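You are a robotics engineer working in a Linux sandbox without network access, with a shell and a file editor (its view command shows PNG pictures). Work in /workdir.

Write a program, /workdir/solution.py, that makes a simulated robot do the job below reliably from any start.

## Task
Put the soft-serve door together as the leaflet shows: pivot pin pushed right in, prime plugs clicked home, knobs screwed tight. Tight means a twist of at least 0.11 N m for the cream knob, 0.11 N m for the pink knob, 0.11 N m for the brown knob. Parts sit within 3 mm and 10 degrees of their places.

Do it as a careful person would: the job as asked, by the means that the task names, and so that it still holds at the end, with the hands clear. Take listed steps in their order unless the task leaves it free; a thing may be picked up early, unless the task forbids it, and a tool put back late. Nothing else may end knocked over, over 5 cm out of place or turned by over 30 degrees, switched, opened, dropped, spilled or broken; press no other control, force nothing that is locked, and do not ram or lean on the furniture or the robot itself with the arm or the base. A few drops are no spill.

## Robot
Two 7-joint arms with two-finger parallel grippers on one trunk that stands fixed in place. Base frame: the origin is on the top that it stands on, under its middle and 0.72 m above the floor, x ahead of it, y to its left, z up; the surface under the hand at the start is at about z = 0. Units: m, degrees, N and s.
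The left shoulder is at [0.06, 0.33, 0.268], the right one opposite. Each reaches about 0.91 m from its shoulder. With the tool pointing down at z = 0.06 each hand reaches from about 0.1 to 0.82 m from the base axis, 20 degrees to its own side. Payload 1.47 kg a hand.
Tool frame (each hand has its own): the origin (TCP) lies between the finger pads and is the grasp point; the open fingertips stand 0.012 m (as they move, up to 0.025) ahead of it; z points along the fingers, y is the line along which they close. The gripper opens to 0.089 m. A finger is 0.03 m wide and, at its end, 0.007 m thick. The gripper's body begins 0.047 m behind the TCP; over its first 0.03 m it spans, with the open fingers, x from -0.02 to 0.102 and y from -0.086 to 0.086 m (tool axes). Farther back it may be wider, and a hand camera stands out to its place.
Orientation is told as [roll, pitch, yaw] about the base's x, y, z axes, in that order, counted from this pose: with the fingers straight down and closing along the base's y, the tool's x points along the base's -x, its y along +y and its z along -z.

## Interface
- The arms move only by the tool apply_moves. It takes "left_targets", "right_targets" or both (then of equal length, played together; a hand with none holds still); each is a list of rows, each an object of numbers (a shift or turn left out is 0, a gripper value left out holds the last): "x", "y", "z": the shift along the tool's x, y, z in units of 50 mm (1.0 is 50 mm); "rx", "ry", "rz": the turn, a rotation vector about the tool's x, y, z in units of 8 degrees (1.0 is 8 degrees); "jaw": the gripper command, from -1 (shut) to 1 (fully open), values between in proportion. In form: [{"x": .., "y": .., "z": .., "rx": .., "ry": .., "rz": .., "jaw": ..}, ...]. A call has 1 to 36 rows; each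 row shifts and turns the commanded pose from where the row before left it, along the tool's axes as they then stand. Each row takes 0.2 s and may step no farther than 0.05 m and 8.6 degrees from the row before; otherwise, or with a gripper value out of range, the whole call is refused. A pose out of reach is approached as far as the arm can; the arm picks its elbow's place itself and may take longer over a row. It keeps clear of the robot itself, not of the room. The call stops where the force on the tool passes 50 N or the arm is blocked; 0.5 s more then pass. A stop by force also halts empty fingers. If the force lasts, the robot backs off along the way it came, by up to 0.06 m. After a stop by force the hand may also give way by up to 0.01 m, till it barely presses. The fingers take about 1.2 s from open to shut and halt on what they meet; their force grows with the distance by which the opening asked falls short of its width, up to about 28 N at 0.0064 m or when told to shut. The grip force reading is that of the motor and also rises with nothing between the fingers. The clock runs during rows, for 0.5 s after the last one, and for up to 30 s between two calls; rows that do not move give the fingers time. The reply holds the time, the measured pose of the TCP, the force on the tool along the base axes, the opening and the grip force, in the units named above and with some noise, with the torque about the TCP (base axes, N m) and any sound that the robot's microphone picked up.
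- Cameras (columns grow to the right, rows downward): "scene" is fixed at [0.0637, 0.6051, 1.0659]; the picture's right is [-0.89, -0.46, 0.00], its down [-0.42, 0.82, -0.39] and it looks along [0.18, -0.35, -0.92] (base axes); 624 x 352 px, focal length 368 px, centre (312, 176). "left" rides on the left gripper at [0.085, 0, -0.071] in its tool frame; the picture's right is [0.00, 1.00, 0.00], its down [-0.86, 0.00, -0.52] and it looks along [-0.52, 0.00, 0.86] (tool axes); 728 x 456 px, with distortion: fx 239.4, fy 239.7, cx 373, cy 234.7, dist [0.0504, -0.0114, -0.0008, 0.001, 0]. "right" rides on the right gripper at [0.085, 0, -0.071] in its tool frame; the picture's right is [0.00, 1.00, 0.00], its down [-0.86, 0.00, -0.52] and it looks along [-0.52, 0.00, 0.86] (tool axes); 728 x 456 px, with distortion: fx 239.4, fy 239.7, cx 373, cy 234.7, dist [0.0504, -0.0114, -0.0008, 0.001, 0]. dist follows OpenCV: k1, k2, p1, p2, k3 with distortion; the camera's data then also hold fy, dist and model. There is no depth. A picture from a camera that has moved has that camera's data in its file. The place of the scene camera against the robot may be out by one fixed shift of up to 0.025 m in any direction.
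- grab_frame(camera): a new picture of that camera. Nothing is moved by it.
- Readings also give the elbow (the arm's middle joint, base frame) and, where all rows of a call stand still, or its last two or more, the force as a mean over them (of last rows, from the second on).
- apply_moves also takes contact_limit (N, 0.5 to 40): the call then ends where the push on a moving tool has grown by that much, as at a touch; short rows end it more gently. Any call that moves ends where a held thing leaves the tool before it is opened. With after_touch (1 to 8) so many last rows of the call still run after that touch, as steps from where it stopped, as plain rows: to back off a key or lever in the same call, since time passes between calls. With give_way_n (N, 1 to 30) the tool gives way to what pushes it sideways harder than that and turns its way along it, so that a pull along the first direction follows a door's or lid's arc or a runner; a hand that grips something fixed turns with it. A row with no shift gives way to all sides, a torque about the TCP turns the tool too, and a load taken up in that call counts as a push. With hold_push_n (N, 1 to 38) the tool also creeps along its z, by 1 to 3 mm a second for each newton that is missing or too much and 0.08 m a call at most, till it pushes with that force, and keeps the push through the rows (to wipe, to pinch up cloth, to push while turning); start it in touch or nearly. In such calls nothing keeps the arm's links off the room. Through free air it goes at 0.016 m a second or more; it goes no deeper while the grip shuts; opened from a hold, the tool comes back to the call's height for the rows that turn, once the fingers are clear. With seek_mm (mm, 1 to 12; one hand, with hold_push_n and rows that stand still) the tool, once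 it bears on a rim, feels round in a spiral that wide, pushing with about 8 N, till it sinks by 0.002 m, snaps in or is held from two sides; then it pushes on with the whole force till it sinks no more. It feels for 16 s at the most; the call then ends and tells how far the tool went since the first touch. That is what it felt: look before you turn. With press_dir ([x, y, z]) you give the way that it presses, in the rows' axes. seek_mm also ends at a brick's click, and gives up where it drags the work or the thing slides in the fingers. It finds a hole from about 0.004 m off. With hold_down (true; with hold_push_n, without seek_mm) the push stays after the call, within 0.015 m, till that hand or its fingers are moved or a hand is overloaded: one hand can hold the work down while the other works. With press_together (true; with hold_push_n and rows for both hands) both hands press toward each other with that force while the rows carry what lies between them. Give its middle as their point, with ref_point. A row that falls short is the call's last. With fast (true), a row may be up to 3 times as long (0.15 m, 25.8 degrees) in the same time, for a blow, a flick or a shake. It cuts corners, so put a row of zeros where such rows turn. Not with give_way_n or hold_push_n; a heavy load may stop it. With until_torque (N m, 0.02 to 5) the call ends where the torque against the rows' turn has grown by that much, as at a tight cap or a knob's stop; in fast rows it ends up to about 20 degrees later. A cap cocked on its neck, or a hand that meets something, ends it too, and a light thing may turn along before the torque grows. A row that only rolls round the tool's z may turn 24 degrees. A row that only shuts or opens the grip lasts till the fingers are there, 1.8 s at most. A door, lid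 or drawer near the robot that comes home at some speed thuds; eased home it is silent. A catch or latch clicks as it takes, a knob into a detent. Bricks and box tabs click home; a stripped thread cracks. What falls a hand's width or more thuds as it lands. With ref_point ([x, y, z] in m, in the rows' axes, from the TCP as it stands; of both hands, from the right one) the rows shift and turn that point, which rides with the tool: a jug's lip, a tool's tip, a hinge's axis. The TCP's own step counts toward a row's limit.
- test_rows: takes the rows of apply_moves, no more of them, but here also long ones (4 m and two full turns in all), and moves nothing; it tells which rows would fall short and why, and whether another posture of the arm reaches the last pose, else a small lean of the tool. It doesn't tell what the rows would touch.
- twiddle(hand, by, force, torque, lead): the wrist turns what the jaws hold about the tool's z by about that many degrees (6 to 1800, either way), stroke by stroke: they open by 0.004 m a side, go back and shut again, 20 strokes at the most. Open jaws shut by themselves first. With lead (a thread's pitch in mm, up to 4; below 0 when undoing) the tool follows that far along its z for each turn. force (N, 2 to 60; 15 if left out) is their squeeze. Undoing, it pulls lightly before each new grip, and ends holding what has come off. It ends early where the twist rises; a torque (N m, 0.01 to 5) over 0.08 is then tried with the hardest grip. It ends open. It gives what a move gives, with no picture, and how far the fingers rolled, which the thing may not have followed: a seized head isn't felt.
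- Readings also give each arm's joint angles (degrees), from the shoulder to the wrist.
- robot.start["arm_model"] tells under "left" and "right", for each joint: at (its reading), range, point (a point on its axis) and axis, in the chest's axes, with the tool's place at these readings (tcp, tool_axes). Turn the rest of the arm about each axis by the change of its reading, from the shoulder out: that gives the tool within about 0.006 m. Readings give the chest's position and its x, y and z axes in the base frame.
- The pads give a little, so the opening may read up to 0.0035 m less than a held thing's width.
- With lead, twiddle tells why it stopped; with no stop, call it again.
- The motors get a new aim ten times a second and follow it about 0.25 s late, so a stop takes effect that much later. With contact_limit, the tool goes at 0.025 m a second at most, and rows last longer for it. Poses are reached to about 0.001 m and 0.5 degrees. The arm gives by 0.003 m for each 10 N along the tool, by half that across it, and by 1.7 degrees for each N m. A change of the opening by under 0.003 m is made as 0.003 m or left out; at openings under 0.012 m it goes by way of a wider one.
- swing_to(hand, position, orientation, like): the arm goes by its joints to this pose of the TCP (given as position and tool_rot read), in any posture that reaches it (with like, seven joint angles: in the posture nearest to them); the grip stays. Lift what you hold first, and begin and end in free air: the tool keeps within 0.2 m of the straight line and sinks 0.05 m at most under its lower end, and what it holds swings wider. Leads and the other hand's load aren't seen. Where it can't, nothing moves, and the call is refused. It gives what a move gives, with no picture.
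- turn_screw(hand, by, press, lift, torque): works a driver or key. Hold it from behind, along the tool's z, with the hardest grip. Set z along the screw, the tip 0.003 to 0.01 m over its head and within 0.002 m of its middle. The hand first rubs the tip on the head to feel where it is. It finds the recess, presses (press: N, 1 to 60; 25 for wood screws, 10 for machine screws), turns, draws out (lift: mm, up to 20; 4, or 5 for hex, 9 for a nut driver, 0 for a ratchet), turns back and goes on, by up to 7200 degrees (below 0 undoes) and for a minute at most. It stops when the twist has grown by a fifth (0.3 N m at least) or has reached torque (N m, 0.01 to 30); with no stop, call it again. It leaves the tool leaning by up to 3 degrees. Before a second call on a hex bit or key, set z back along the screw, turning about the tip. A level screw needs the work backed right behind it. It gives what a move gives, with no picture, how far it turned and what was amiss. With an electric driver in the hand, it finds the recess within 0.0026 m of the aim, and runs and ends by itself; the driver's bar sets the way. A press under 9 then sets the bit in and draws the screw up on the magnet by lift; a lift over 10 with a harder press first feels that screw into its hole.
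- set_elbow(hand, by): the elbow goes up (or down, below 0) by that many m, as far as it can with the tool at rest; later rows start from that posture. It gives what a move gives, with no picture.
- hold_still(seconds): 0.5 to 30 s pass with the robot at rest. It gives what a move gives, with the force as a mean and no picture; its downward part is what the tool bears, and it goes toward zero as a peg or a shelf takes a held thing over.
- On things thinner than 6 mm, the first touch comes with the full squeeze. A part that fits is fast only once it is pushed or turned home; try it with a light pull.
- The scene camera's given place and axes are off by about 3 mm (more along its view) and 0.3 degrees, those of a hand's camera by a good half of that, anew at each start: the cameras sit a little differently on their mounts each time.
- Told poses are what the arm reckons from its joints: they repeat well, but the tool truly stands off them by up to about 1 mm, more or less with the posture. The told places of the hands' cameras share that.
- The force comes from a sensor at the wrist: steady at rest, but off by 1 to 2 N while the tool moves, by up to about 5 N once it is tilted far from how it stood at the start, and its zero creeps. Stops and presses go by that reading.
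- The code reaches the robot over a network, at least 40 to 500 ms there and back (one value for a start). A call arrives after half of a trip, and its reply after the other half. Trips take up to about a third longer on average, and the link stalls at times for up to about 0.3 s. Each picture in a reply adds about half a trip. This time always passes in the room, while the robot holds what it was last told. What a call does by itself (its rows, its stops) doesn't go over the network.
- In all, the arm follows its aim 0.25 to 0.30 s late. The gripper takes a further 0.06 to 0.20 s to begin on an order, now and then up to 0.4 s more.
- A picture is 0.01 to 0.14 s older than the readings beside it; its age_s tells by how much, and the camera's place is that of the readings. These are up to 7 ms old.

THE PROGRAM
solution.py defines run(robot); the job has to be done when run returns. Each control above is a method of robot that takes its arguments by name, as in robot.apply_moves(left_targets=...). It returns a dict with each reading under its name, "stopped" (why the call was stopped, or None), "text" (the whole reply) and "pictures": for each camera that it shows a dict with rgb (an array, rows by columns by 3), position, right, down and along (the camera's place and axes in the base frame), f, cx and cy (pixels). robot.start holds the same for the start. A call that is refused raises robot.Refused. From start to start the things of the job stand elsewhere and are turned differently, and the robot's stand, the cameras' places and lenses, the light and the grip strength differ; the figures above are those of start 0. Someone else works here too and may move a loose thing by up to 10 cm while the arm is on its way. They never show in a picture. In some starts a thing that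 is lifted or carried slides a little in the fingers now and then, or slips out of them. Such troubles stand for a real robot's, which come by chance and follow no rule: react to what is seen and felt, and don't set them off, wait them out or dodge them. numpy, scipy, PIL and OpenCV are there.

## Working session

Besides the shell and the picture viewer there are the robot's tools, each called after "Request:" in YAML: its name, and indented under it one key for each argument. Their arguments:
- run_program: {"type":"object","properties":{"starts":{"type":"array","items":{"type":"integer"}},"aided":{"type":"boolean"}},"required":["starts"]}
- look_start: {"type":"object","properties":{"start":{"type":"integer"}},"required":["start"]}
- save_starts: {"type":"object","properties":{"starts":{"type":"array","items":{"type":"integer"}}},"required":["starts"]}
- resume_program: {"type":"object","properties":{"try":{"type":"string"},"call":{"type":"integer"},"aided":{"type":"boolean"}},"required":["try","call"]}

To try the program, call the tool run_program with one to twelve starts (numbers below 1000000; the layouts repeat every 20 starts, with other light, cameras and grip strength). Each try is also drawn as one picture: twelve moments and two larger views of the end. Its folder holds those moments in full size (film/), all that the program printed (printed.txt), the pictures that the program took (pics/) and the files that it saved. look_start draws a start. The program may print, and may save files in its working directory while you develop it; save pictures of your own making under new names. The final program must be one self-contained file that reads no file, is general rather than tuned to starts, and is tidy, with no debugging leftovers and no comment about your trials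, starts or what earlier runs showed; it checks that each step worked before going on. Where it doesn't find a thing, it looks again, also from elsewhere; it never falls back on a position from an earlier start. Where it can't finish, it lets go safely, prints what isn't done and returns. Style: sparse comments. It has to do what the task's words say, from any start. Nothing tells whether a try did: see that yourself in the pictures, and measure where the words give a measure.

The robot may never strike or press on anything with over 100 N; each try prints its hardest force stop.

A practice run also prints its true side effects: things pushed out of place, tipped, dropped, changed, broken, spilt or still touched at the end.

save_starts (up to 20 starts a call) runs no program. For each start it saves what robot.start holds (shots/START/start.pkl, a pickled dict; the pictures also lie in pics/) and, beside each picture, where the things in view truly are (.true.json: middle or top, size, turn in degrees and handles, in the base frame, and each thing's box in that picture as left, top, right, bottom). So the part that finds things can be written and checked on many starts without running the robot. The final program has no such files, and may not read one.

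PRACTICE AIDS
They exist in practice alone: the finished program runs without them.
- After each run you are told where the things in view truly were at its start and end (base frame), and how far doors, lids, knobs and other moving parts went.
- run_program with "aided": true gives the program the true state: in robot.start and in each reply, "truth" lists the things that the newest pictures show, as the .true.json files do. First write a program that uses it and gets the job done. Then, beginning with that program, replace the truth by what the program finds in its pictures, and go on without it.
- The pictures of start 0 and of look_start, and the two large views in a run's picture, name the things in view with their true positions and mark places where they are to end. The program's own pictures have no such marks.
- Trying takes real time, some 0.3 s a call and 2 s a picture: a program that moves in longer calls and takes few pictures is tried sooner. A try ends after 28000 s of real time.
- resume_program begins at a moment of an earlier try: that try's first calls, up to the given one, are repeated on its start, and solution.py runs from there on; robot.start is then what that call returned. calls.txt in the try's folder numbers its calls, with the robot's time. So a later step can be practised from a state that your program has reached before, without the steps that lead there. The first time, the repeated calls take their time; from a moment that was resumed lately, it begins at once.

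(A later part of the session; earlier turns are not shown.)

```bash
cd /workdir; cat dev/head.py dev/debug.py dev/job.py
```

```text
from dataclasses import dataclass
from itertools import permutations, product

import cv2
import numpy as np
from scipy.spatial.transform import Rotation

import builtins, pickle, sys
np.set_printoptions(precision=1, suppress=True, linewidth=200)
_log = open('log.txt', 'w'); REC = []; STATE = dict(clock=0, truth=None)
def log(*a):
    builtins.print(f"{STATE['clock']:.0f}", *a, file=_log); _log.flush()
def brief(T):
    return np.r_[T[:3, 3] / MM, Rotation.from_matrix((T @ DOWN)[:3, :3]).as_euler('xyz', degrees=True)]
def flat(T): return np.r_[T[:3, 3] / MM, heading(T)]
def note(h, reply):
    STATE['clock'] = reply['clock']
    extra = [l for l in h.text.split('\n') if not l.startswith(('left_', 'right_', 'clock', 'chest', 'left joints', 'right joints', 'stops so far', 'head pan'))]
    f = sys._getframe(2); names = []
    while f and len(names) < 3: names.append(f.f_code.co_name); f = f.f_back
    log('   ', '<'.join(n for n in names if n != 'play'), brief(h.pose), 'w', round(h.opening, 1), reply[h.side + '_grip_force'], 'F', reply[h.side + '_force'], 'q', np.round(reply[h.side + '_joint angles']).astype(int), ' | '.join(extra).replace('the force on the tool changed by as much as was asked; the commanded pose now lies on the row\'s line, as far along as the tool got', 'CONTACT')[:300])
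def seen(h, reply):
    STATE['truth'] = reply.get('truth')
    REC.append(dict(side=h.side, tcp=h.pose[:3, 3].copy(), opening=h.opening, trim=h.trim.copy(), truth=reply.get('truth'), clock=STATE['clock'], tag=None))
    log('    picture', len(REC) - 1)
def tag(name, **k):
    REC[-1].update(tag=name, **k); pickle.dump(REC, open('rec.pkl', 'wb'))
def truth(word, near):
    c = [t for t in STATE['truth'] or [] if word in t['name']]
    if not c: return None
    t = min(c, key=lambda t: np.linalg.norm(np.array(t['centre']) - near))
    return np.array(t['centre']) * 1000, t['yaw'], t['tilt']
def skip(job, n):
    for part in job.todo[:n]:
        del part.rack.parts[part]; job.door.parts[part] = part.seat
def drop(job, part, grip, seat, rng):
    hand = job.hand
    a = lifted_to(hand.aim, CRUISE); b = lifted_to(job.door.frame @ seat @ grip, CRUISE)
    mode = rng.uniform(); jaw = (part.kind.spread + 6) / 44.4 - 1
    if mode < 0.25:
        hand.move(raised(hand.aim, rng.uniform(0, 120))); rows = hand.rows(a)
    elif mode < 0.88:
        hand.rise(); u = rng.uniform(0, 0.8)
        pa, pb = complex(*(a[:2, 3] - hand.base)), complex(*(b[:2, 3] - hand.base))
        def along(u):
            p = pa * (pb / pa) ** u
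            T = a @ nudge(apart(a, b) * u); T[:2, 3] = hand.base + (p.real, p.imag); return T
        hand.swing(along(u)); rows = hand.rows(along(u + 0.3), 30)
    else:
        hand.travel(at(20, rng.uniform(-15, 15)) @ b); rows = hand.rows(raised(hand.aim, -20), 10)
    rows[0]['jaw'] = jaw
    hand.play(rows); hand.aim = hand.pose
    log('DROP', part.name, round(mode, 2), brief(hand.pose)[:3])
def state(job):
    return dict(frames={s.name: s.frame for s in (job.door, *job.racks)}, where={p.name: (s.name, T) for s in (job.door, *job.racks) for p, T in s.parts.items()})


@dataclass
class Kind:
    """How one sort of part is handled. Lengths in mm, along the part's axis from its leading end."""
    shape: Shape
    length: float
    width: float     # between the fingers
    spread: float    # opening that clears it
    tips: float      # where the fingertips go
    sunk: float      # depth in the rack
    entry: float     # depth in the door
    shorts: range    # how far from its seat it may be let go on purpose
    slack: float     # how much earlier it may stop and still be well inside
    push: float      # N
    symmetry: float  # degrees after which it looks the same; 0 for round
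    spins: tuple     # turns of the hand about the part's axis
    leans: tuple = (0, 6, 11, 16, 21, 27, -8, -16, -24)
    tilts: tuple = (0,)


ANY = (0, 30, -30, 60, -60, 90, -90, 135, -135, 180)
KINDS = {
    'seal': Kind(SEAL, 4, 19, 42, -4, 5, 12, range(7, 16), 7, 4, 0, (0, 15, -15, 180, 165, -165), (0, 8, -8, 15, -15), (0, 5, -5, 9, -9)),
    'liner': Kind(LINER, 90, 34, 46, 81.6, 35, 79, range(1), 36, 9, 0, ANY),
    'valve': Kind(VALVE, 82, 25, 35, 68, 35, 55, range(10), 25, 6, 180, (0, 30, -30, 50, -50, 70, -70, 180, 150, -150)),
    'lever': Kind(LEVER, 71, 11, 24, 27, 9, 21, range(1), 1.5, 4, 360, (0, 30, -30, 60, -60)),
    'pin': Kind(PIN, 174, 6, 22, 103, 12, 154, range(69, 70), 10, 5, 0, (0, 8, -8, 16, -16, 24, -24), (0,)),
    'card': Kind(CARD, 60, 3, 20, 42, 20, 12, range(1), 8, 4, 360, (-90, 90)),
    'plug': Kind(PLUG, 40, 18, 30, 25, 23, 22, range(12, 13), 4, 12, 0, ANY),
    'knob': Kind(KNOB, 48, 26, 40, 24, 12, 6, range(1), 2, 4, 0, ANY),
}
ALONG_Y = pose(turn=(90, 0, 0))
TWIST = 0.16
THREAD = 6
CAGE = 5.5


class Stand:
    """The door or a rack, with the parts that are on it."""

    def __init__(self, name, shape, plate=None):
        self.name, self.shape, self.plate = name, shape, plate
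        self.frame = None
        self.parts = {}

    def members(self, but=None):
        return [(self.shape, np.eye(4))] + [(part.kind.shape, place) for part, place in self.parts.items() if part is not but]


class Part:
    def __init__(self, name, rack, slot, seat):
        self.name, self.sort = name, name.split()[-1]
        self.kind = KINDS[self.sort]
        self.rack, self.slot, self.seat = rack, slot, seat
        rack.parts[self] = slot

    def grip(self, spin, lean, tilt):
        """The tool's pose in the part's frame."""
        if self.sort == 'pin':
            tips = inv(ALONG_Y) @ at(0, -self.kind.tips, -7, 90)
        else:
            tips = at(z=self.kind.tips + 8 * abs(np.sin(np.radians(lean))), yaw=180)
        return at(yaw=spin) @ tips @ DOWN @ pose(turn=(tilt, -lean, 0)) @ at(z=-reach_of_tips(self.kind.width))

    def seats(self, spin):
        """The part's places in the door that are as good as each other, the handiest for this spin first."""
        step = self.kind.symmetry
        turns = [step * round(-spin / step)] if step else [other - spin for other in self.kind.spins]
        return [self.seat @ at(yaw=turn) for turn in turns]


class Job:
    def __init__(self, robot):
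        self.robot = robot
        self.hand = self.spare = None
        self.door = Stand('door', DOOR)
        seals = Stand('seal rack', SEAL_RACK, (-30, 30, -85, 85, 11))
        valves = Stand('valve rack', VALVE_RACK, (-75, 85, -85, 85, 41.6))
        levers = Stand('lever rack', LEVER_RACK, (-70, 140, -90, 90, 15))
        self.racks = seals, valves, levers
        rows = {'left': 55, 'middle': 0, 'right': -55}.items()
        self.todo = [Part(f'{side} seal', seals, at(0, y, 19), at(0, y, 122)) for side, y in rows]
        self.todo += [Part(f'{side} liner', valves, at(55, y, 7), at(0, y, 46)) for side, y in rows]
        self.todo += [Part(f'{side} valve', valves, at(0, y, 7), at(0, y, 81)) for side, y in rows]
        self.todo += [Part(f'{side} lever', levers, at(0, y, 6), at(-32.3, y, 137.5)) for side, y in rows]
        self.todo += [Part('pivot pin', levers, at(125, 84, 32.5) @ ALONG_Y, at(-32.3, 74, 147.7) @ ALONG_Y)]
        self.todo += [Part(f'{name} card', levers, at(-55, y0, 15), at(42.4, y, 122)) for name, y0, y in (('vanilla', -40, 55), ('chocolate', 40, -55))]
        self.todo += [Part(f'{side} plug', valves, at(-50, 28 * s, 19), at(2, 102 * s, 103)) for side, s in (('left', 1), ('right', -1))]
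        self.todo += [Part(f'{name} knob', levers, at(70, y0, 15), at(-32.3, y, 203)) for name, y0, y in (('cream', 0, 55), ('pink', -55, 0), ('brown', 55, -55))]

    def bodies(self, but=None):
        """All that is known to stand on the table, except for one stand or part."""
        stands = [s for s in (self.door, *self.racks) if s is not but and s.frame is not None]
        return [body for stand in stands for body in placed(stand.members(but), stand.frame)]

    def find(self, stand, views, middle, span, yaws):
        members, others, found = stand.members(), self.bodies(stand), []
        for _, guess in locate(views, members, middle, span, yaws, stand.plate):
            frame = fit(views, members, guess, (10, 10, 2, 0.05, 0.05, 5), others)[0]
            found.append((*support(views, placed(members, frame), others), frame))
        share, count, frame = max(found, key=lambda f: f[0])
        log('FIND', stand.name, flat(frame), [(round(f[0], 2), f[1]) for f in found])  # dev
        if share > 0.45 and count > 80:
            stand.frame = frame
            return True
        return False

    def survey(self):
        hands = [Hand(self.robot, side) for side in ('left', 'right')]
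        views = []
        for hand in sorted(hands, key=lambda h: abs(h.pose[1, 3])):
            hand.travel(at(320, 300 * np.sign(hand.base[1]), 360, 180) @ DOWN)
            views.append(hand.look())
        if not self.find(self.door, views, (0.27, 0), (0.15, 0.5), np.arange(-40, 41, 2)):
            raise Trouble('the door was not found')
        self.spare, self.hand = sorted(hands, key=lambda h: h.base[1] * self.door.frame[1, 3])
        self.spare.travel(at(300, 500 * np.sign(self.spare.base[1]), 360, 180) @ DOWN)
        for rack in self.racks:
            if not self.find(rack, views, (0.25, self.door.frame[1, 3]), (0.25, 0.5), np.arange(-90, 90, 3)):
                raise Trouble(f'the {rack.name} was not found')
        self.calibrate()
        self.before = self.overview()

    def overview(self):
        """Pictures of the whole work place, always from the same spots."""
        hand, views, middle = self.hand, {}, self.door.frame[1, 3] / MM
        for x, y in ((300, -260), (470, -130), (330, 0), (470, 130), (300, 260)):
            if hand.travel(at(x, middle + y, 360, 180) @ DOWN):
                views[x, y] = hand.look()
                tag('over', spot=(x, y))  # dev
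        return views

    def calibrate(self):
        hand, door, views = self.hand, self.door, []
        for yaw in (120, 180, 240):
            goal = door.frame @ at(5, 0, 230, yaw) @ DOWN
            hand.move(goal) if views else hand.travel(goal)
            views.append(hand.look())
        door.frame, hand.trim = fit(views, door.members(), lifted_to(door.frame, 0), (5, 5, 0.7, 0.02, 0.02, 2),
                                    reaches=(8, 5, 3, 2, 1.5), trim_sigma=(1.7, 1.7, 1.7, 0.17, 0.17, 0.17))
        log('CAL', flat(door.frame), apart(np.eye(4), hand.trim).round(2).tolist(), support(views, placed(door.members(), door.frame)))  # dev
        tag('cal', frame=door.frame)  # dev

    def room(self, tool, part):
        """The gap (mm) that the hand keeps when it comes down to this pose; the fingers may go closer than the rest."""
        fingers, body = [np.vstack(points) for points in zip(hand_outline(part.kind.width), hand_outline(part.kind.spread))]
        gaps = [99]
        for shape, T in self.bodies(part):
            if np.linalg.norm(T[:2, 3] - tool[:2, 3]) < 0.3:
                gaps += [k * shape.gaps(carry(inv(T) @ tool, points), T[2, 2] > 0.9).min() for k, points in ((4, fingers), (1, body))]
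        return min(gaps)

    def release(self, part, grip, spin):
        """A seat for the part and how far short of it to let go, or None if this grip can't serve at the door."""
        for seat in part.seats(spin):
            if all(self.hand.reaches(self.door.frame @ seat @ at(z=mm) @ grip) for mm in (part.kind.shorts[0], part.kind.entry + 10)):
                for short in part.kind.shorts:
                    if self.room(self.door.frame @ seat @ at(z=short) @ grip, part) > 3:
                        return seat, short

    def plans(self, part):
        """The grips that have room and are in reach at the rack and at the door, best first, each with its release."""
        kind, options = part.kind, []
        for spin, lean, tilt in product(kind.spins, kind.leans, kind.tilts):
            take = part.rack.frame @ part.slot @ part.grip(spin, lean, tilt)
            room = self.room(take, part)
            wrist = np.linalg.norm(carry(take, (0, 0, -0.25))[:2] - self.spare.base) / MM
            if room > 2:
                cost = 0.08 * abs(spin) + abs(lean) + 2 * abs(tilt) + 5 * max(0, 6 - room) + 0.5 * max(0, 220 - wrist)
                options.append((cost, spin, lean, tilt, room))
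        for _, spin, lean, tilt, room in sorted(options):
            grip = part.grip(spin, lean, tilt)
            release = self.hand.reaches(part.rack.frame @ part.slot @ grip) and self.release(part, grip, spin)
            if release:
                log('GRIP', np.array((spin, lean, tilt, room, apart(part.seat, release[0])[5], release[1])))  # dev
                yield grip, *release

    def refit(self, part):
        """Corrects the rack's pose from a new picture; tells whether it stands about where it stood."""
        rack, view = part.rack, self.hand.look()
        others = self.bodies(rack)
        frame = fit([view], rack.members(), lifted_to(rack.frame, 0), (6, 6, 0.4, 0.02, 0.02, 3), others, (10, 7, 4, 3, 2, 1.5))[0]
        share = support([view], placed(rack.members(), frame), others)
        own = support([view], [(part.kind.shape, frame @ part.slot)], others + placed(rack.members(), frame))
        log('REFIT', apart(rack.frame, frame), np.round(share, 2).tolist(), np.round(own, 2).tolist(), 'at', flat(frame @ part.slot), truth(part.sort, (frame @ part.slot)[:3, 3]))  # dev
        tag('rack', part=part.name, frame=frame, slot=part.slot, present=[p.name for p in rack.parts])  # dev
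        if share[0] > 0.4:
            rack.frame = frame
        return share[0] > 0.4

    def refind(self, rack):
        hand, views = self.hand, []
        x, y = rack.frame[:2, 3] / MM
        for spot in ((max(x + 60, 280), y), (320, y + 120), (320, y - 120)):
            if hand.travel(at(*spot, CRUISE, 180) @ DOWN):
                views.append(hand.look())
                tag('refind', rack=rack.name)  # dev
                if self.find(rack, views, rack.frame[:2, 3], (0.16, 0.16), heading(rack.frame) + np.arange(-60, 61, 3)):
                    return views
        raise Trouble(f'the {rack.name} was not found')

    def approach(self, part):
        """Brings the open fingers round the part. Gives the plan's release, or None if the rack was moved."""
        hand, touches = self.hand, 0
        for grip, *release in self.plans(part):
            def over(mm):
                return raised(part.rack.frame @ part.slot @ grip, mm)

            high = max(60, 145 - height(over(0)))
            if not hand.travel(over(high)):
                continue
            hand.jaws(part.kind.spread)
            for up, down in ((high, 25), (25, 0)):
                if not self.refit(part):
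                    self.refind(part.rack)
                    return None
                if not (hand.move(over(up), contact_limit=4) and hand.can_move(over(0)) and hand.move(over(down), contact_limit=4)):
                    log('TOUCH')  # dev
                    touches += bool(hand.stopped)
                    break
            else:
                return release
            if touches > 3:
                raise Trouble('something is in the way')
        raise Trouble('it is out of reach')

    def pick(self, part):
        hand, kind = self.hand, part.kind
        release = next(filter(None, (self.approach(part) for _ in range(4))), None)
        if not release:
            raise Trouble('its rack keeps moving')
        del part.rack.parts[part]
        hand.jaws(kind.width if part.sort == 'seal' else 0)
        if abs(hand.opening - kind.width) > 2.5:
            hand.jaws(kind.spread)
            raise Lost('the grip missed it')
        grip = inv(part.rack.frame @ part.slot) @ hand.pose
        hand.move(raised(hand.aim, kind.sunk + 8), contact_limit=12)
        return grip, *release

    def peek(self, part, grip, name, view=None):  # dev
        view or self.hand.look()  # dev
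        T = self.hand.pose @ inv(grip)  # dev
        centre = carry(T, (15.5 * MM * (part.sort == 'lever'), 0, part.kind.length / 2 * MM))  # dev
        t = truth(part.sort, centre)  # dev
        if t and np.linalg.norm(t[0] - centre / MM) < 45:  # dev
            log('HELD', name, (self.hand.pose[:3, :3].T @ (t[0] - centre / MM)), round((t[1] + 90 - heading(T) + 180) % 360 - 180), t[2])  # dev
        tag(name, part=part.name, grip=grip, door=self.door.frame)  # dev

    def ring_offset(self, view, T):
        """Where the middle of the red ring near T lies in T's plane (mm)."""
        grid = np.mgrid[-27:27.1:0.5, -24:24.1:0.5, 3:4].reshape(3, -1).T
        red = redness(view.sample(view.project(carry(T, grid * MM))))
        log('RED', round(red.sum() / 4), red @ grid[:, :2] / (red.sum() + 1e-9))  # dev
        if red.sum() / 4 < 150:
            raise Lost('it is not to be seen')
        return red @ grid[:, :2] / red.sum()

    def regrip(self, part, grip, views):
        """The grip as the pictures show it, as a part may slide in the fingers."""
        shape, tool = part.kind.shape, views[0].tool
        if abs(self.hand.opening - part.kind.width) > 2.5:
            raise Lost('it is not in the fingers')
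        T = tool @ inv(grip)
        if part.sort == 'seal':
            self.ring_offset(views[0], T)
        if part.sort in ('seal', 'card'):
            return grip
        down = tool[:3, :3] @ (-tool[2, :3] * (1, 0, 1)) * MM
        pinch = tool @ at(z=17)
        slides = [(lambda mm: pose(down * mm) @ T, np.arange(-2, 25, 0.5)),
                  (lambda angle: pinch @ pose(turn=angle * Y) @ inv(pinch) @ T, np.arange(-14, 14.1, 0.5))]
        if part.kind.symmetry:
            slides.append((lambda angle: T @ at(yaw=angle), np.arange(-24, 24.1, 0.5)))
        for _ in range(3):
            options = [(held_support(views, shape, T) + 0.03, T)]
            for moved, values in slides:
                scores = scan(views, shape, moved, values)
                if scores.max() > scores[np.abs(values) <= 2].max() + 0.08:
                    options.append((held_support(views, shape, moved(values[scores.argmax()])), moved(values[scores.argmax()])))
            best = max(options, key=lambda option: option[0])[1]
            if best is T:
                break
            log('SLIDE', apart(T, best), np.round([o[0] for o in options], 2).tolist())  # dev
            T = best
        return inv(T) @ tool

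    def insert(self, part, grip, stand, place, short):
        """Carries the part to a place on a stand, sets it in and lets go. Gives the last grip."""
        hand, kind, frame = self.hand, part.kind, stand.frame
        axis, clear, slack = ((frame @ place)[:3, 2], kind.entry + 10, kind.slack) if stand is self.door else (Z, kind.sunk + 10, 4)

        def out(mm):
            return pose(axis * mm * MM) @ frame @ place @ grip

        def left():
            return (hand.pose - out(short))[:3, 3] @ axis / MM

        for attempt in range(4):
            outward = out(clear)[:2, 3] - hand.base
            aside = lifted_to(at(*30 * outward / np.linalg.norm(outward)) @ out(clear), CRUISE)
            if not (hand.move(aside) if attempt else hand.travel(aside)):
                raise Trouble(f'the {stand.name} is out of reach')
            views = [hand.look()]
            tag('cruise', part=part.name)  # dev
            hand.move(raised(out(clear), 30))
            views.insert(0, hand.look())
            self.peek(part, grip, 'high', views[0])  # dev
            grip = self.regrip(part, grip, views)
            hand.move(out(clear), contact_limit=4)
            view = hand.look()
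            others = self.bodies() + [(kind.shape, view.tool @ inv(grip))]
            frame = fit([view], [(stand.shape, np.eye(4))], stand.frame, (0.7, 0.7, 0.2, 0.02, 0.02, 0.2), others, (3, 2, 1.5))[0]
            hand.move(out(clear - 4), contact_limit=4)
            hand.move(out(short or -3), 2, contact_limit=kind.push)
            before = np.inf
            log('LEFT', round(left(), 1))  # dev
            while slack < left() < before - 1 and (attempt or part.sort not in ('seal', 'pin')):
                before = left()
                hand.seek(-axis, kind.push)
                log('SEEK', round(left(), 1))  # dev
            if left() <= slack:
                if part.sort == 'card':
                    hand.move(raised(hand.aim, 0.7))
                    hand.jaws(CAGE)
                hand.jaws(kind.spread - 2)
                stand.parts[part] = place
                return grip
            self.peek(part, grip, 'stuck')  # dev
            hand.move(out(clear), contact_limit=15)
            hand.move(raised(hand.aim, 30))
        raise Stuck(grip)

    def above(self, part, mm):
        """The tool upright over the part in the door, this far above its top."""
        x, y, z = carry(self.door.parts[part], (0, 0, part.kind.length * MM)) / MM
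        return self.door.frame @ at(x, y, z + mm, 180) @ DOWN

    def push_pin(self, part, grip):
        hand = self.hand
        home = self.door.frame @ self.door.parts[part] @ at(z=part.kind.length + 15.5 - part.kind.tips) @ grip
        behind = home @ at(part.kind.shorts[0] + part.kind.slack + 11)
        hand.move(hand.aim @ at(z=-38))
        hand.move(behind @ at(z=-38))
        hand.jaws(0)
        hand.move(behind, contact_limit=4)
        for force in (12, 20):
            hand.move(home @ at(-14), 3, contact_limit=force)
            log('PUSHED', apart(home, hand.pose))  # dev
            if apart(home, hand.pose)[0] < 2:
                break
        hand.move(hand.aim @ at(10))

    def press(self, part, rise, most):
        """Presses a part that stands this much too high home with the shut fingers, no harder than it needs."""
        hand, touch = self.hand, reach_of_tips(0)
        hand.move(self.above(part, touch + rise + 20))
        hand.jaws(0)
        hand.move(self.above(part, touch + rise + 4), contact_limit=4)
        hand.move(self.above(part, touch), 1.5, contact_limit=5)
        for force in range(10, most + 1, 3):
            hand.lean_on(force)
            log('PRESSED', force, apart(self.above(part, touch), hand.pose)[:3], 'snap' in hand.text)  # dev
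            if height(hand.pose) < height(self.above(part, touch + 1.5)):
                break
        hand.move(raised(hand.aim, rise + 10))

    def turn_valve(self, part, yaw):
        hand, half = self.hand, at(yaw=np.clip(yaw, -20, 20) / 2)
        hand.jaws(part.kind.spread)
        hand.move(self.above(part, 35) @ inv(half))
        if hand.move(self.above(part, 14) @ inv(half), contact_limit=4):
            hand.jaws(0)
            hand.move(self.above(part, 14) @ half)
            hand.jaws(part.kind.spread)

    def tighten(self, part):
        """Screws a knob down in short strokes that keep the camera clear of the arm."""
        hand, turned = self.hand, 0
        self.door.parts[part] = raised(self.door.parts[part], -THREAD)
        level = self.above(part, part.kind.tips + reach_of_tips(part.kind.width) - part.kind.length)
        outward = level[:2, 3] - hand.base
        start = level @ at(yaw=heading(level) - np.degrees(np.arctan2(outward[1], outward[0])) - 65)
        while turned < 360 * (THREAD + 4):
            hand.move(raised(start, max(0, THREAD - turned / 360)), contact_limit=10)
            reply = self.robot.twiddle(hand=hand.side, by=130, lead=1.0, torque=TWIST)
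            hand.note(reply)
            hand.aim = hand.pose
            if hand.opening < part.kind.width + 4:
                hand.jaws(part.kind.spread - 2)
            if 'rose to the torque' in (reply['stopped'] or ''):
                log('TIGHT', turned)  # dev
                return
            turned += 130
        raise Trouble('it does not come tight')

    def standing(self, part, view, T):
        """How far out along its axis (mm) the part stands from the pose T."""
        values = np.arange(-3, 20 if part.sort == 'lever' else 45, 0.5)
        scores = scan([view], part.kind.shape, lambda mm: T @ at(z=mm), values, self.bodies(part))
        log('STANDS', values[scores.argmax()], round(scores.max(), 2), round(scores[values < 3].max(), 2), truth(part.sort, (T @ at(z=30))[:3, 3]))  # dev
        if scores.max() < 0.42:
            raise Lost('it is not to be seen')
        return values[scores.argmax()] * (scores.max() > scores[values < 3].max() + 0.05)

    def valve_yaw(self, part, view, T):
        values, others = np.arange(-40, 40.1, 1), self.bodies(part)
        yaw = values[scan([view], VALVE, lambda angle: T @ at(yaw=angle), values, others).argmax()]
        return apart(T, fit([view], [(VALVE, np.eye(4))], T @ at(yaw=yaw), (0.7, 0.7, 0.5, 0.05, 0.05, 3), others, (3, 2, 1.5))[0])[5]

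    def leaning(self, part, view, T):
        values = np.arange(-8, 8.1, 0.5)
        scores = scan([view], CARD, lambda angle: T @ pose(turn=angle * Y), values, self.bodies(part))
        log('STANDS', values[scores.argmax()], round(scores.max(), 2), round(scores[np.abs(values) < 2].max(), 2), truth(part.sort, (T @ at(z=30))[:3, 3]))  # dev
        if scores.max() < 0.42:
            raise Lost('it is not to be seen')
        return scores[np.abs(values) < 2].max() < 0.8 * scores.max()

    def right_card(self, part, tool):
        """Stands a leaning card up by closing the fingers loosely round it."""
        hand = self.hand
        hand.jaws(part.kind.spread + 4)
        hand.move(raised(tool, 60))
        if hand.move(tool, contact_limit=4):
            hand.jaws(CAGE)
            hand.jaws(part.kind.spread)

    def settle(self, part):
        """Looks at the part in the door and brings it right home."""
        hand, released = self.hand, self.hand.aim
        for attempt in range(4):
            hand.move(lifted_to(hand.aim, height(self.above(part, 75))))
            hand.move(self.above(part, 75))
            view, T = hand.look(), self.door.frame @ self.door.parts[part]
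            tag('done', part=part.name, door=self.door.frame, seat=self.door.parts[part])  # dev
            if part.sort == 'seal':
                if np.linalg.norm(self.ring_offset(view, T)) > 7:
                    raise Lost('it lies beside its seat')
                return
            if part.sort == 'card':
                if not self.leaning(part, view, T) or attempt > 1:
                    return
                self.right_card(part, released)
                continue
            rise = self.standing(part, view, T)
            if rise > 2.9 and part.sort in ('lever', 'knob', 'pin'):
                raise Trouble('it is not right in')
            if rise > 2.9:
                self.press(part, rise, 37 if part.sort == 'plug' else 13)
                continue
            yaw = self.valve_yaw(part, view, T) if part.sort == 'valve' else 0
            log('YAW', round(yaw, 1)) if yaw else 0  # dev
            if abs(yaw) < 2.2:
                return
            self.turn_valve(part, yaw)
        raise Trouble('it does not go home')

    def recover(self, part):
        """Looks for a lost part, first in its rack."""
        hand = self.hand
        for stand in (self.door, *self.racks):
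            stand.parts.pop(part, None)
        grip = next(self.plans(part))[0]
        T = part.rack.frame @ part.slot
        if hand.travel(raised(T @ grip, 60)):
            hand.jaws(part.kind.spread)
            view = hand.look()
            tag('recover', part=part.name)  # dev
            if abs(self.ring_offset(view, T)[0] if part.sort == 'seal' else self.standing(part, view, T)) < 3:
                part.rack.parts[part] = part.slot
                return
        raise Trouble('it was not found again')

    def fit_part(self, part):
        for _ in range(4):
            try:
                grip, seat, short = self.pick(part)
                grip = self.insert(part, grip, self.door, seat, short)
                if part.sort == 'pin':
                    self.push_pin(part, grip)
                elif part.sort == 'plug':
                    self.press(part, 16, 37)
                elif part.sort == 'knob':
                    self.tighten(part)
                return self.settle(part)
            except Stuck as stuck:
                log('NOTE stuck')  # dev
                self.insert(part, stuck.args[0], part.rack, part.slot, 0)
            except Lost as lost:
                log('NOTE', lost)  # dev
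                self.recover(part)
        raise Trouble('all attempts failed')


def run(robot):
    job = Job(robot)
    job.survey()
    for part in job.todo:
        log('PART', part.name)
        try:
            if part.name == 'vanilla card':
                job.refind(part.rack); tag('colour', frame=part.rack.frame)
            job.fit_part(part)
        except (Trouble, robot.Refused) as trouble:
            log('TROUBLE', part.name, trouble)
            print('TROUBLE', part.name, trouble)
            job.hand.look(); tag('trouble', part=part.name)
            job.hand.rise(); job.hand.jaws(89); job.overview()
            return
    job.hand.travel(job.door.frame @ at(90, 0, 360, 180) @ DOWN)
```

```bash
cd /workdir; cat dev/vision.py dev/models.py
```

```text
MM = 0.001
X, Y, Z = np.eye(3)


def pose(p=(0, 0, 0), turn=(0, 0, 0)):
    """A 4 x 4 pose from a place (m) and a rotation vector (degrees)."""
    T = np.eye(4)
    T[:3, :3] = Rotation.from_rotvec(np.radians(turn)).as_matrix()
    T[:3, 3] = p
    return T


def at(x=0.0, y=0.0, z=0.0, yaw=0.0):
    """A level pose from millimetres and degrees."""
    return pose(np.array([x, y, z]) * MM, (0, 0, yaw))


def nudge(v):
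    """A small pose change: three shifts (mm) and three turns (degrees)."""
    return pose(np.asarray(v[:3]) * MM, v[3:])


def inv(T):
    out = np.eye(4)
    out[:3, :3] = T[:3, :3].T
    out[:3, 3] = -T[:3, :3].T @ T[:3, 3]
    return out


def carry(T, points):
    return np.asarray(points) @ T[:3, :3].T + T[:3, 3]


def apart(A, B):
    """B as seen from A: shifts in mm, turns in degrees."""
    D = inv(A) @ B
    return np.r_[D[:3, 3] / MM, np.degrees(Rotation.from_matrix(D[:3, :3]).as_rotvec())]


def heading(T):
    return np.degrees(np.arctan2(T[1, 0], T[0, 0]))


def height(T):
    return T[2, 3] / MM


def raised(T, mm):
    return at(z=mm) @ T


def lifted_to(T, z):
    return raised(T, z - height(T))


DOWN = pose(turn=(0, 180, 0))
CRUISE = 330
MOUNT = at(85, 0, -71) @ pose(turn=(0, -31.2, 0)) @ at(yaw=90)


class Shape:
    """Edges to match in pictures, and the solids that hide edges. Given in mm."""

    def __init__(self, spacing=3.0):
        self.spacing = spacing
        self.marks = np.zeros((0, 6))
        self.flanks = np.zeros((0, 5))
        self.boxes = []
        self.drums = []

    def line(self, a, b):
        a, b = np.array(a, float), np.array(b, float)
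        n = max(1, int(np.linalg.norm(b - a) / self.spacing))
        points = a + np.outer((np.arange(n) + 1) / (n + 1), b - a)
        self.marks = np.r_[self.marks, np.c_[points, np.tile((b - a) / np.linalg.norm(b - a), (n, 1))]]
        return self

    def loop(self, *corners):
        for a, b in zip(corners, corners[1:] + corners[:1]):
            self.line(a, b)
        return self

    def frame(self, x0, x1, y0, y1, z):
        return self.loop((x0, y0, z), (x1, y0, z), (x1, y1, z), (x0, y1, z))

    def ring(self, centre, r, u=X, v=Y):
        a = np.linspace(0, 2 * np.pi, max(16, 4 * int(2 * r / self.spacing)), endpoint=False)[:, None]
        self.marks = np.r_[self.marks, np.c_[centre + r * (np.cos(a) * u + np.sin(a) * v), np.cos(a) * v - np.sin(a) * u]]
        return self

    def solid(self, x0, x1, y0, y1, z0, z1):
        self.boxes.append(np.sort([[x0, y0, z0], [x1, y1, z1]], axis=0))
        return self

    def box(self, x0, x1, y0, y1, z0, z1, foot=False):
        for x in (x0, x1):
            for y in (y0, y1):
                self.line((x, y, z0), (x, y, z1))
        for z in (z0, z1) if foot else (z1,):
            self.frame(x0, x1, y0, y1, z)
        return self.solid(x0, x1, y0, y1, z0, z1)

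    def lathe(self, *profile, x=0.0, y=0.0):
        """A body of revolution about z, from (radius, height) pairs going upward."""
        for (r0, z0), (r1, z1) in zip(profile, profile[1:]):
            if z1 > z0:
                n = max(1, int(1.5 * np.hypot(r1 - r0, z1 - z0) / self.spacing))
                t = (np.arange(n) + 0.5) / n
                rows = [(x, y, r0 + s * (r1 - r0), z0 + s * (z1 - z0), (r1 - r0) / (z1 - z0)) for s in t]
                self.flanks = np.r_[self.flanks, rows]
                self.drums.append((x, y, min(r0, r1), z0, z1))
        return self

    def edges(self, eye):
        """Edge points and tangents (m) for an eye in the shape's frame, and which of them can show."""
        x, y, r, z, k = self.flanks.T
        ex, ey, ez = eye / MM
        c = (r + k * (ez - z)) / np.hypot(ex - x, ey - y)
        out, real = [self.marks], [np.ones(len(self.marks), bool)]
        for side in (-1, 1):
            a = np.arctan2(ey - y, ex - x) + side * np.arccos(np.clip(c, -1, 1))
            out.append(np.c_[x + r * np.cos(a), y + r * np.sin(a), z, k * np.cos(a), k * np.sin(a), np.ones(len(z))])
            real.append(np.abs(c) < 0.98)
        out = np.vstack(out)
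        return out[:, :3] * MM, out[:, 3:], np.concatenate(real)

    def hides(self, eye, points, grow=-0.25):
        """Which points lie behind this shape's solids, made larger by grow (mm)."""
        o = eye / MM
        d = points / MM - o
        d[np.abs(d) < 1e-9] = 1e-9
        hidden = np.zeros(len(points), bool)
        for lo, hi in self.boxes:
            a, b = (lo - grow - o) / d, (hi + grow - o) / d
            near, far = np.minimum(a, b).max(1), np.maximum(a, b).min(1)
            hidden |= (near < far) & (near < 1) & (far > 0)
        dd = d[:, 0] ** 2 + d[:, 1] ** 2
        for x, y, r, z0, z1 in self.drums:
            mid = -(d[:, :2] @ (o[:2] - (x, y))) / dd
            gap = mid ** 2 - (np.sum((o[:2] - (x, y)) ** 2) - (r + grow) ** 2) / dd
            half = np.sqrt(np.maximum(gap, 0))
            a, b = (z0 - grow - o[2]) / d[:, 2], (z1 + grow - o[2]) / d[:, 2]
            near, far = np.maximum(mid - half, np.minimum(a, b)), np.minimum(mid + half, np.maximum(a, b))
            hidden |= (gap > 0) & (near < far) & (near < 1) & (far > 0)
        return hidden

    def gaps(self, points, upright=False):
        """How far (mm) each point stays from the solids. The room under upright ones can't be reached and counts as solid."""
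        p, gaps, below = points / MM, [np.full(len(points), 99.0)], 999 * upright
        for lo, hi in self.boxes:
            gaps.append(np.linalg.norm(np.maximum(np.maximum(lo - below * Z - p, p - hi), 0), axis=1))
        for x, y, r, z0, z1 in self.drums:
            across, along = np.hypot(p[:, 0] - x, p[:, 1] - y) - r, np.maximum(z0 - below - p[:, 2], p[:, 2] - z1)
            gaps.append(np.hypot(np.maximum(across, 0), np.maximum(along, 0)))
        return np.min(gaps, 0)


def reach_of_tips(opening):
    """How far the fingertips stand ahead of the TCP (mm) at this opening (mm)."""
    return 12 + np.sqrt(55 ** 2 - (opening / 2 - 8.9) ** 2) - 42.04


def hand_shape(opening):
    half, tip = opening / 2, reach_of_tips(opening)
    shape = Shape().solid(-30, 30, -90, 90, -90, -49)
    for s in (-1, 1):
        shape.solid(-16, 16, s * (half + 0.2), s * (half + 9), tip - 45, tip)
        shape.solid(-14, 14, s * (half + 1), s * (half + 14), tip - 60, tip - 17)
        shape.solid(-20, 20, s * (half + 1), s * 90, -75, tip - 43)
    return shape


def hand_outline(opening):
    """Points (m) on the hand's underside: those of the fingers, and those of the rest."""
    half, tip = opening / 2, reach_of_tips(opening)
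    fingers = Shape()
    body = Shape(5).frame(-26, 30, -53, 53, -46).frame(-34, 34, -54, 54, -80).frame(-58, -34, -18, 18, -82).frame(72, 112, -20, 20, -66)
    for s in (-1, 1):
        fingers.frame(-15.5, 15.5, s * half, s * (half + 7.5), tip).frame(-15.5, 15.5, s * half, s * (half + 13), tip - 12)
        fingers.frame(-16, 16, s * half, s * (half + 17), tip - 45)
        for x in (-7, 7):
            body.line((x, s * (half + 17), tip - 45), (x, s * (56 + 0.45 * opening), -36 - 0.25 * opening))
    return fingers.marks[:, :3] * MM, body.marks[:, :3] * MM


class View:
    """One picture of a hand camera, with the hand's state when it was taken."""

    def __init__(self, pic, tcp, opening, trim):
        self.rgb = cv2.GaussianBlur(pic['rgb'].astype(np.float32) / 255, (0, 0), 0.6)
        u, _, vt = np.linalg.svd(np.c_[pic['right'], pic['down'], pic['along']])
        self.tool = pose(tcp)
        self.tool[:3, :3] = u @ vt @ MOUNT[:3, :3].T
        self.eye = self.tool @ MOUNT @ trim
        self.hand = hand_shape(opening), self.tool
        self.focal = np.array([pic['f'], pic.get('fy', pic['f'])])
        self.centre = np.array([pic['cx'], pic['cy']])
        self.dist = np.array(pic.get('dist', np.zeros(5)), float)

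    def pixels(self, local):
        """Pixels of points given in the camera's frame."""
        k1, k2, p1, p2, k3 = self.dist
        x, y = np.clip(local[..., :2] / np.maximum(local[..., 2:], 1e-3), -1.9, 1.9).T
        r2 = x * x + y * y
        s = 1 + r2 * (k1 + r2 * (k2 + r2 * k3))
        bent = np.array([x * s + 2 * p1 * x * y + p2 * (r2 + 2 * x * x), y * s + p1 * (r2 + 2 * y * y) + 2 * p2 * x * y])
        return bent.T * self.focal + self.centre

    def project(self, points):
        return self.pixels(carry(inv(self.eye), points))

    def inside(self, uv, margin=6):
        h, w = self.rgb.shape[:2]
        return (uv[..., 0] > margin) & (uv[..., 0] < w - margin) & (uv[..., 1] > margin) & (uv[..., 1] < h - margin)

    def sample(self, uv, image=None):
        image = self.rgb if image is None else image
        flat = uv.reshape(-1, 2).astype(np.float32)
        pad = np.r_[flat, np.zeros((-len(flat) % 512, 2), np.float32)].reshape(-1, 512, 2)
        out = cv2.remap(image, pad, None, cv2.INTER_LINEAR, borderMode=cv2.BORDER_REPLICATE)
        return out.reshape((-1,) + image.shape[2:])[:len(flat)].reshape(uv.shape[:-1] + image.shape[2:])

    def contrast(self, uv, normal, offsets):
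        """Edge strength across each point's normal, at each offset (px)."""
        tangent = normal[:, ::-1] * (1, -1)
        s = np.r_[offsets[0] - 0.5, offsets, offsets[-1] + 0.5]
        grid = uv[:, None, None] + s[:, None, None] * normal[:, None, None] + np.array([[-1.5], [0], [1.5]]) * tangent[:, None, None]
        colour = self.sample(grid).mean(2)
        step = colour[:, 2:] - colour[:, :-2]
        grey = step.mean(2)
        tint = np.linalg.norm(step - grey[..., None], axis=2)
        return np.hypot(grey, 1.5 * tint) / (colour[:, 1:-1].mean(2) + 0.25)

    def rays(self, uv):
        K = np.array([[self.focal[0], 0, self.centre[0]], [0, self.focal[1], self.centre[1]], [0, 0, 1]])
        flat = cv2.undistortPoints(np.reshape(uv, (-1, 1, 2)).astype(float), K, self.dist)[:, 0]
        return np.c_[flat, np.ones(len(flat))] @ self.eye[:3, :3].T

    def covered(self, points, bodies):
        hidden = np.zeros(len(points), bool)
        for shape, T in bodies + [self.hand]:
            hidden |= shape.hides(carry(inv(T), self.eye[:3, 3]), carry(inv(T), points))
        return hidden

    def clear_pixels(self):
        """A mask of the picture that is 1 where the hand is not in the way."""
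        h, w = self.rgb.shape[:2]
        uv = np.stack(np.meshgrid(np.arange(2, w, 4), np.arange(2, h, 4)), -1)
        free = ~self.covered(self.eye[:3, 3] + self.rays(uv), []).reshape(uv.shape[:2])
        return cv2.resize(cv2.erode(free.astype(np.uint8), np.ones((3, 3))), (w, h)).astype(np.float32)

    def edges(self, bodies, others):
        """The bodies' edge points that show here, with their pixels and normals."""
        points, tangents = [], []
        for shape, T in bodies:
            p, t, real = shape.edges(carry(inv(T), self.eye[:3, 3]))
            points.append(carry(T, p[real]))
            tangents.append(t[real] @ T[:3, :3].T)
        points, tangents = np.vstack(points), np.vstack(tangents)
        uv = self.project(points)
        normal = (self.project(points + tangents * 1e-4) - uv)[:, ::-1] * (1, -1)
        length = np.linalg.norm(normal, axis=1)
        keep = self.inside(uv) & (length > 0.02) & (carry(inv(self.eye), points)[:, 2] > 0.03)
        keep &= ~self.covered(points, bodies + others)
        return points[keep], uv[keep], normal[keep] / length[keep, None]

    def nearest_edges(self, uv, normal, reach):
        """For each point, the offset (px) of the likeliest edge within reach, and its strength from 0 to 1."""
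        s = np.arange(-reach - 0.5, reach + 0.51, 0.5)
        g = self.contrast(uv, normal, s)
        peaks = (g[:, 1:-1] >= g[:, :-2]) & (g[:, 1:-1] > g[:, 2:])
        merit = peaks * np.sqrt(g[:, 1:-1]) * np.exp(-0.5 * (s[1:-1] / (0.6 * reach)) ** 2)
        k, i = merit.argmax(1) + 1, np.arange(len(uv))
        a, b, c = g[i, k - 1], g[i, k], g[i, k + 1]
        found = peaks.any(1)
        return found * (s[k] + 0.25 * (a - c) / np.minimum(a - 2 * b + c, -1e-9)), found * np.clip((b - 0.03) / 0.08, 0, 1)

    def hits(self, uv, normal):
        """For each point, how surely an edge runs through it, from 0 to 1."""
        if not len(uv):
            return np.zeros(0)
        offset, strength = self.nearest_edges(uv, normal, 2)
        return np.minimum(2 * strength, 1) / (1 + (offset / 1.1) ** 4)


def placed(members, frame):
    return [(shape, frame @ T) for shape, T in members]


def support(views, bodies, others=()):
    """The share of the bodies' visible edges that the pictures confirm, and how many points that rests on."""
    hits = [hit for view in views for hit in view.hits(*view.edges(bodies, list(others))[1:])]
    return (np.mean(hits) if hits else 0.0), len(hits)


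def held_support(views, shape, T):
    """The share of a held shape's edges that show in all views."""
    _, uv, normal = views[0].edges([(shape, T)], [])
    return np.min([view.hits(uv, normal) for view in views], 0).sum() / (len(uv) + 5)


def scan(views, shape, moved, values, others=()):
    """How well the shape shows at the pose moved(value), for each value, going by the edges that shift with it.

    An edge has to show at the same pixels in all views, as those of a held thing do while the background changes.
    """
    view, scores = views[0], []
    for value in values:
        T = moved(value)
        points, uv, normal = view.edges([(shape, T)], list(others))
        shift = view.project(carry(moved(value + 1) @ inv(T), points)) - uv
        weight = np.clip(np.abs((shift * normal).sum(1)) / 0.4, 0, 1) ** 2
        scores.append(np.min([v.hits(uv, normal) for v in views], 0) @ weight / (weight.sum() + 1))
    return np.array(scores)


def fit(views, members, frame, sigma, others=(), reaches=(6, 4, 3, 2, 1.5), trim_sigma=(1e-6,) * 6):
    """Moves the frame till its members' edges lie on those in the pictures.

    sigma is how far it may be off, as for nudge. With trim_sigma the camera's seat on its mount is found too.
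    """
    start, trim = frame, np.eye(4)
    prior = 1 / np.square(np.r_[sigma, trim_sigma])
    steps = [nudge(0.01 * e) for e in np.eye(6)]
    for reach in reaches:
        rows = [np.zeros((0, 14))]
        for view in views:
            points, uv, normal = view.edges(placed(members, frame), list(others))
            if len(uv):
                own, seen = carry(inv(frame), points), carry(inv(view.eye), points)
                moved = [view.project(carry(frame @ D, own)) for D in steps] + [view.pixels(carry(inv(D), seen)) for D in steps]
                rows.append(np.c_[(((np.array(moved) - uv) * normal).sum(2) / 0.01).T, np.transpose(view.nearest_edges(uv, normal, reach))])
        rows = np.vstack(rows)
        J, offset, strength = rows[:, :12], rows[:, 12], rows[:, 13]
        step, drift = np.zeros(12), np.r_[apart(start, frame), apart(np.eye(4), trim)]
        for _ in range(8):
            weight = strength / (1 + ((offset - J @ step) / (0.25 * reach)) ** 2)
            step = np.linalg.solve(J.T @ (J * weight[:, None]) + np.diag(prior), J.T @ (weight * offset) - prior * drift)
        frame, trim = frame @ nudge(step[:6]), trim @ nudge(step[6:])
        for view in views:
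            view.eye = view.eye @ nudge(step[6:])
    return frame, trim


def greenness(rgb):
    r, g, b = np.moveaxis(rgb, -1, 0)
    return np.clip(((g - np.maximum(r, b)) / (g + 0.04) - 0.06) / 0.1, 0, 1)


def redness(rgb):
    r, g, b = np.moveaxis(rgb, -1, 0)
    return np.clip(((r - np.maximum(g, b)) / (r + 0.04) - 0.2) / 0.15, 0, 1)


def directions(image, weight=1, blur=0.8):
    """An image's edges, as a map for each of eight directions across them, counted from its first axis."""
    dx, dy = np.gradient(image / (cv2.blur(image.mean(2), (5, 5))[..., None] + 0.25), axis=(0, 1))
    tensor = (dx * dx - dy * dy).sum(2) + 2j * (dx * dy).sum(2)
    strength = weight * np.minimum(np.sqrt(np.abs(tensor)) / 0.07, 1)
    return np.array([cv2.GaussianBlur(np.float32(strength * np.cos(np.angle(tensor) - k * np.pi / 4)), (0, 0), blur) for k in range(8)])


def plan_edges(views, grid, z):
    """The pictures' edges laid on the plane at height z: a map for each of eight directions, and one of greenness."""
    maps, green, count = 0, 0, 0
    points = np.c_[grid.reshape(-1, 2), np.full(grid[..., 0].size, z * MM)]
    for view in views:
        uv = view.project(points).reshape(grid.shape)
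        ahead = (carry(inv(view.eye), points)[:, 2] > 0.03).reshape(grid.shape[:2])
        seen = view.inside(uv) * ahead * view.sample(uv, view.clear_pixels())
        top = view.sample(uv)
        maps = maps + seen * directions(top)
        green, count = green + seen * greenness(top), count + seen
    return (maps / np.maximum(count, 1)).astype(np.float32), (green / np.maximum(count, 1)).astype(np.float32)


def locate(views, members, middle, span, yaws, plate=None, cell=2 * MM):
    """The level poses within span of middle at which the members' upper edges match best.

    plate is a green face (x0, x1, y0, y1, z) that has to show there too.
    """
    marks = np.vstack([np.c_[carry(T, s.marks[:, :3] * MM), s.marks[:, 3:] @ T[:3, :3].T] for s, T in members])
    marks = marks[np.abs(marks[:, 5]) < 0.01]
    marks = marks[::len(marks) // 500 + 1]
    pad = int(np.linalg.norm(marks[:, :2], axis=1).max() / cell) + 2
    nx, ny = (np.array(span) / cell).astype(int)
    grid = middle + cell * np.moveaxis(np.mgrid[-nx - pad:nx + pad + 1, -ny - pad:ny + pad + 1], 0, -1)
    levels = np.round(marks[:, 2] / MM / 2) * 2
    maps = {z: plan_edges(views, grid, z)[0] for z in np.unique(levels)}
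    green = plan_edges(views, grid, plate[4])[1] if plate else None

    def window(image, point):
        i, j = np.round(point[:2] / cell).astype(int) + pad
        return image[i:i + 2 * nx + 1, j:j + 2 * ny + 1]

    found = []
    for yaw in yaws:
        turn = at(yaw=yaw)
        across = np.round((np.degrees(np.arctan2(marks[:, 4], marks[:, 3])) + yaw + 90) / 22.5).astype(int) % 8
        score = sum(window(maps[z][k], p) for z, k, p in zip(levels, across, carry(turn, marks[:, :3]))) / len(marks)
        if plate:
            spots = [(x * MM, y * MM, 0) for x in np.linspace(*plate[:2], 9)[1::2] for y in np.linspace(*plate[2:4], 13)[1::2]]
            score *= np.minimum(sum(window(green, p) for p in carry(turn, spots)) / len(spots) / 0.5, 1)
        i, j = np.unravel_index(score.argmax(), score.shape)
        found.append((score[i, j], pose((*grid[i + pad, j + pad], 0)) @ turn))
    return sorted(found, key=lambda f: -f[0])[:3]


def door_shape():
    s = Shape(4).frame(-21.4, 21.7, -120, 120, 125).solid(-21.4, 21.7, -120, 120, 65, 125)
    for y in (-55, 0, 55):
        s.ring((0, y, 125), 17.6)
    for side in (-1, 1):
        s.ring((2, side * 102, 124.6), 5.05)
        s.box(-46.3, -21.3, side * 8.8, side * 46.2, 138, 158.3).box(-46.3, -21.3, side * 63.8, side * 78, 138, 158.3)
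        s.box(35.7, 49.8, side * 24, side * 86, 119, 134).frame(40.9, 44.5, side * 29.6, side * 80.2, 134)
        s.solid(36, 45, side * 124, side * 151, 0, 107)
    return s.solid(-46, -22.3, -78, 78, 112, 138).solid(26, 36, -140, 140, 20, 124).solid(-30, 56, -152, 152, 0, 4)


def seal_rack_shape():
    s = Shape(4).box(-30, 30, -85, 85, 3, 11)
    for y in (-55, 0, 55):
        s.box(-23.5, 23.5, y - 4, y + 4, 11, 19)
    return s


def valve_shape():
    s = Shape(2.5).lathe((9, 2), (9, 53), (12.4, 55), (12.4, 65.5), (12.4, 82)).ring((0, 0, 82), 12.4)
    s.drums.pop()
    for side in (-1, 1):
        y = side * 4.05
        s.loop((-11.7, y, 65.5), (11.7, y, 65.5), (11.7, y, 82), (-11.7, y, 82))
        s.solid(-9, 9, y, side * 8, 65.5, 82).solid(-5, 5, y, side * 11.5, 65.5, 82)
    s.marks = s.marks[np.abs(s.marks[:, 1]) > 4]
    for z in (2, 10.6, 12.6, 44.5, 46.5):
        s.ring((0, 0, z), 9)
    return s


DOOR = door_shape()
SEAL_RACK = seal_rack_shape()
VALVE_RACK = Shape(4).box(-75, 85, -85, 85, 3, 41.6)
LEVER_RACK = Shape(4).box(-70, 140, -90, 90, 3, 15).box(-65, -45, -80, 80, 15, 35)
SEAL = Shape(3).ring((0, 0, 2), 17).ring((0, 0, 2), 12.4)
LINER = Shape(3).lathe((7.5, 0), (11.9, 14), (11.9, 81), (17, 81), (17, 90)).ring((0, 0, 90), 17).ring((0, 0, 81), 17).ring((0, 0, 90), 9.3).ring((0, 0, 14), 11.9)
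VALVE = valve_shape()
LEVER = (Shape(2).box(-9, 9, -8, 8, 0, 21, foot=True).box(9, 40, -3, 3, 12, 19.5, foot=True)
         .lathe((5.5, 21), (5.5, 60.5), (2.7, 60.5), (2.7, 71)).ring((0, 0, 60.5), 5.4))
PIN = Shape(3).lathe((2.8, 0), (2.8, 154), (9, 154), (9, 174)).ring((0, 0, 154), 9).ring((0, 0, 174), 9)
CARD = Shape(3).box(-1.5, 1.5, -25, 25, 0, 60, foot=True)
PLUG = Shape(2).lathe((4.8, 1), (4.8, 22.6), (9, 22.6), (9, 39)).ring((0, 0, 40), 7.8).ring((0, 0, 22.6), 9).ring((0, 0, 1), 4.8)
KNOB = Shape(2.5).lathe((9, 0), (9, 12), (11.2, 21), (12.6, 29), (12.6, 41), (10.8, 45), (7.2, 47.5)).ring((0, 0, 0), 9)
```

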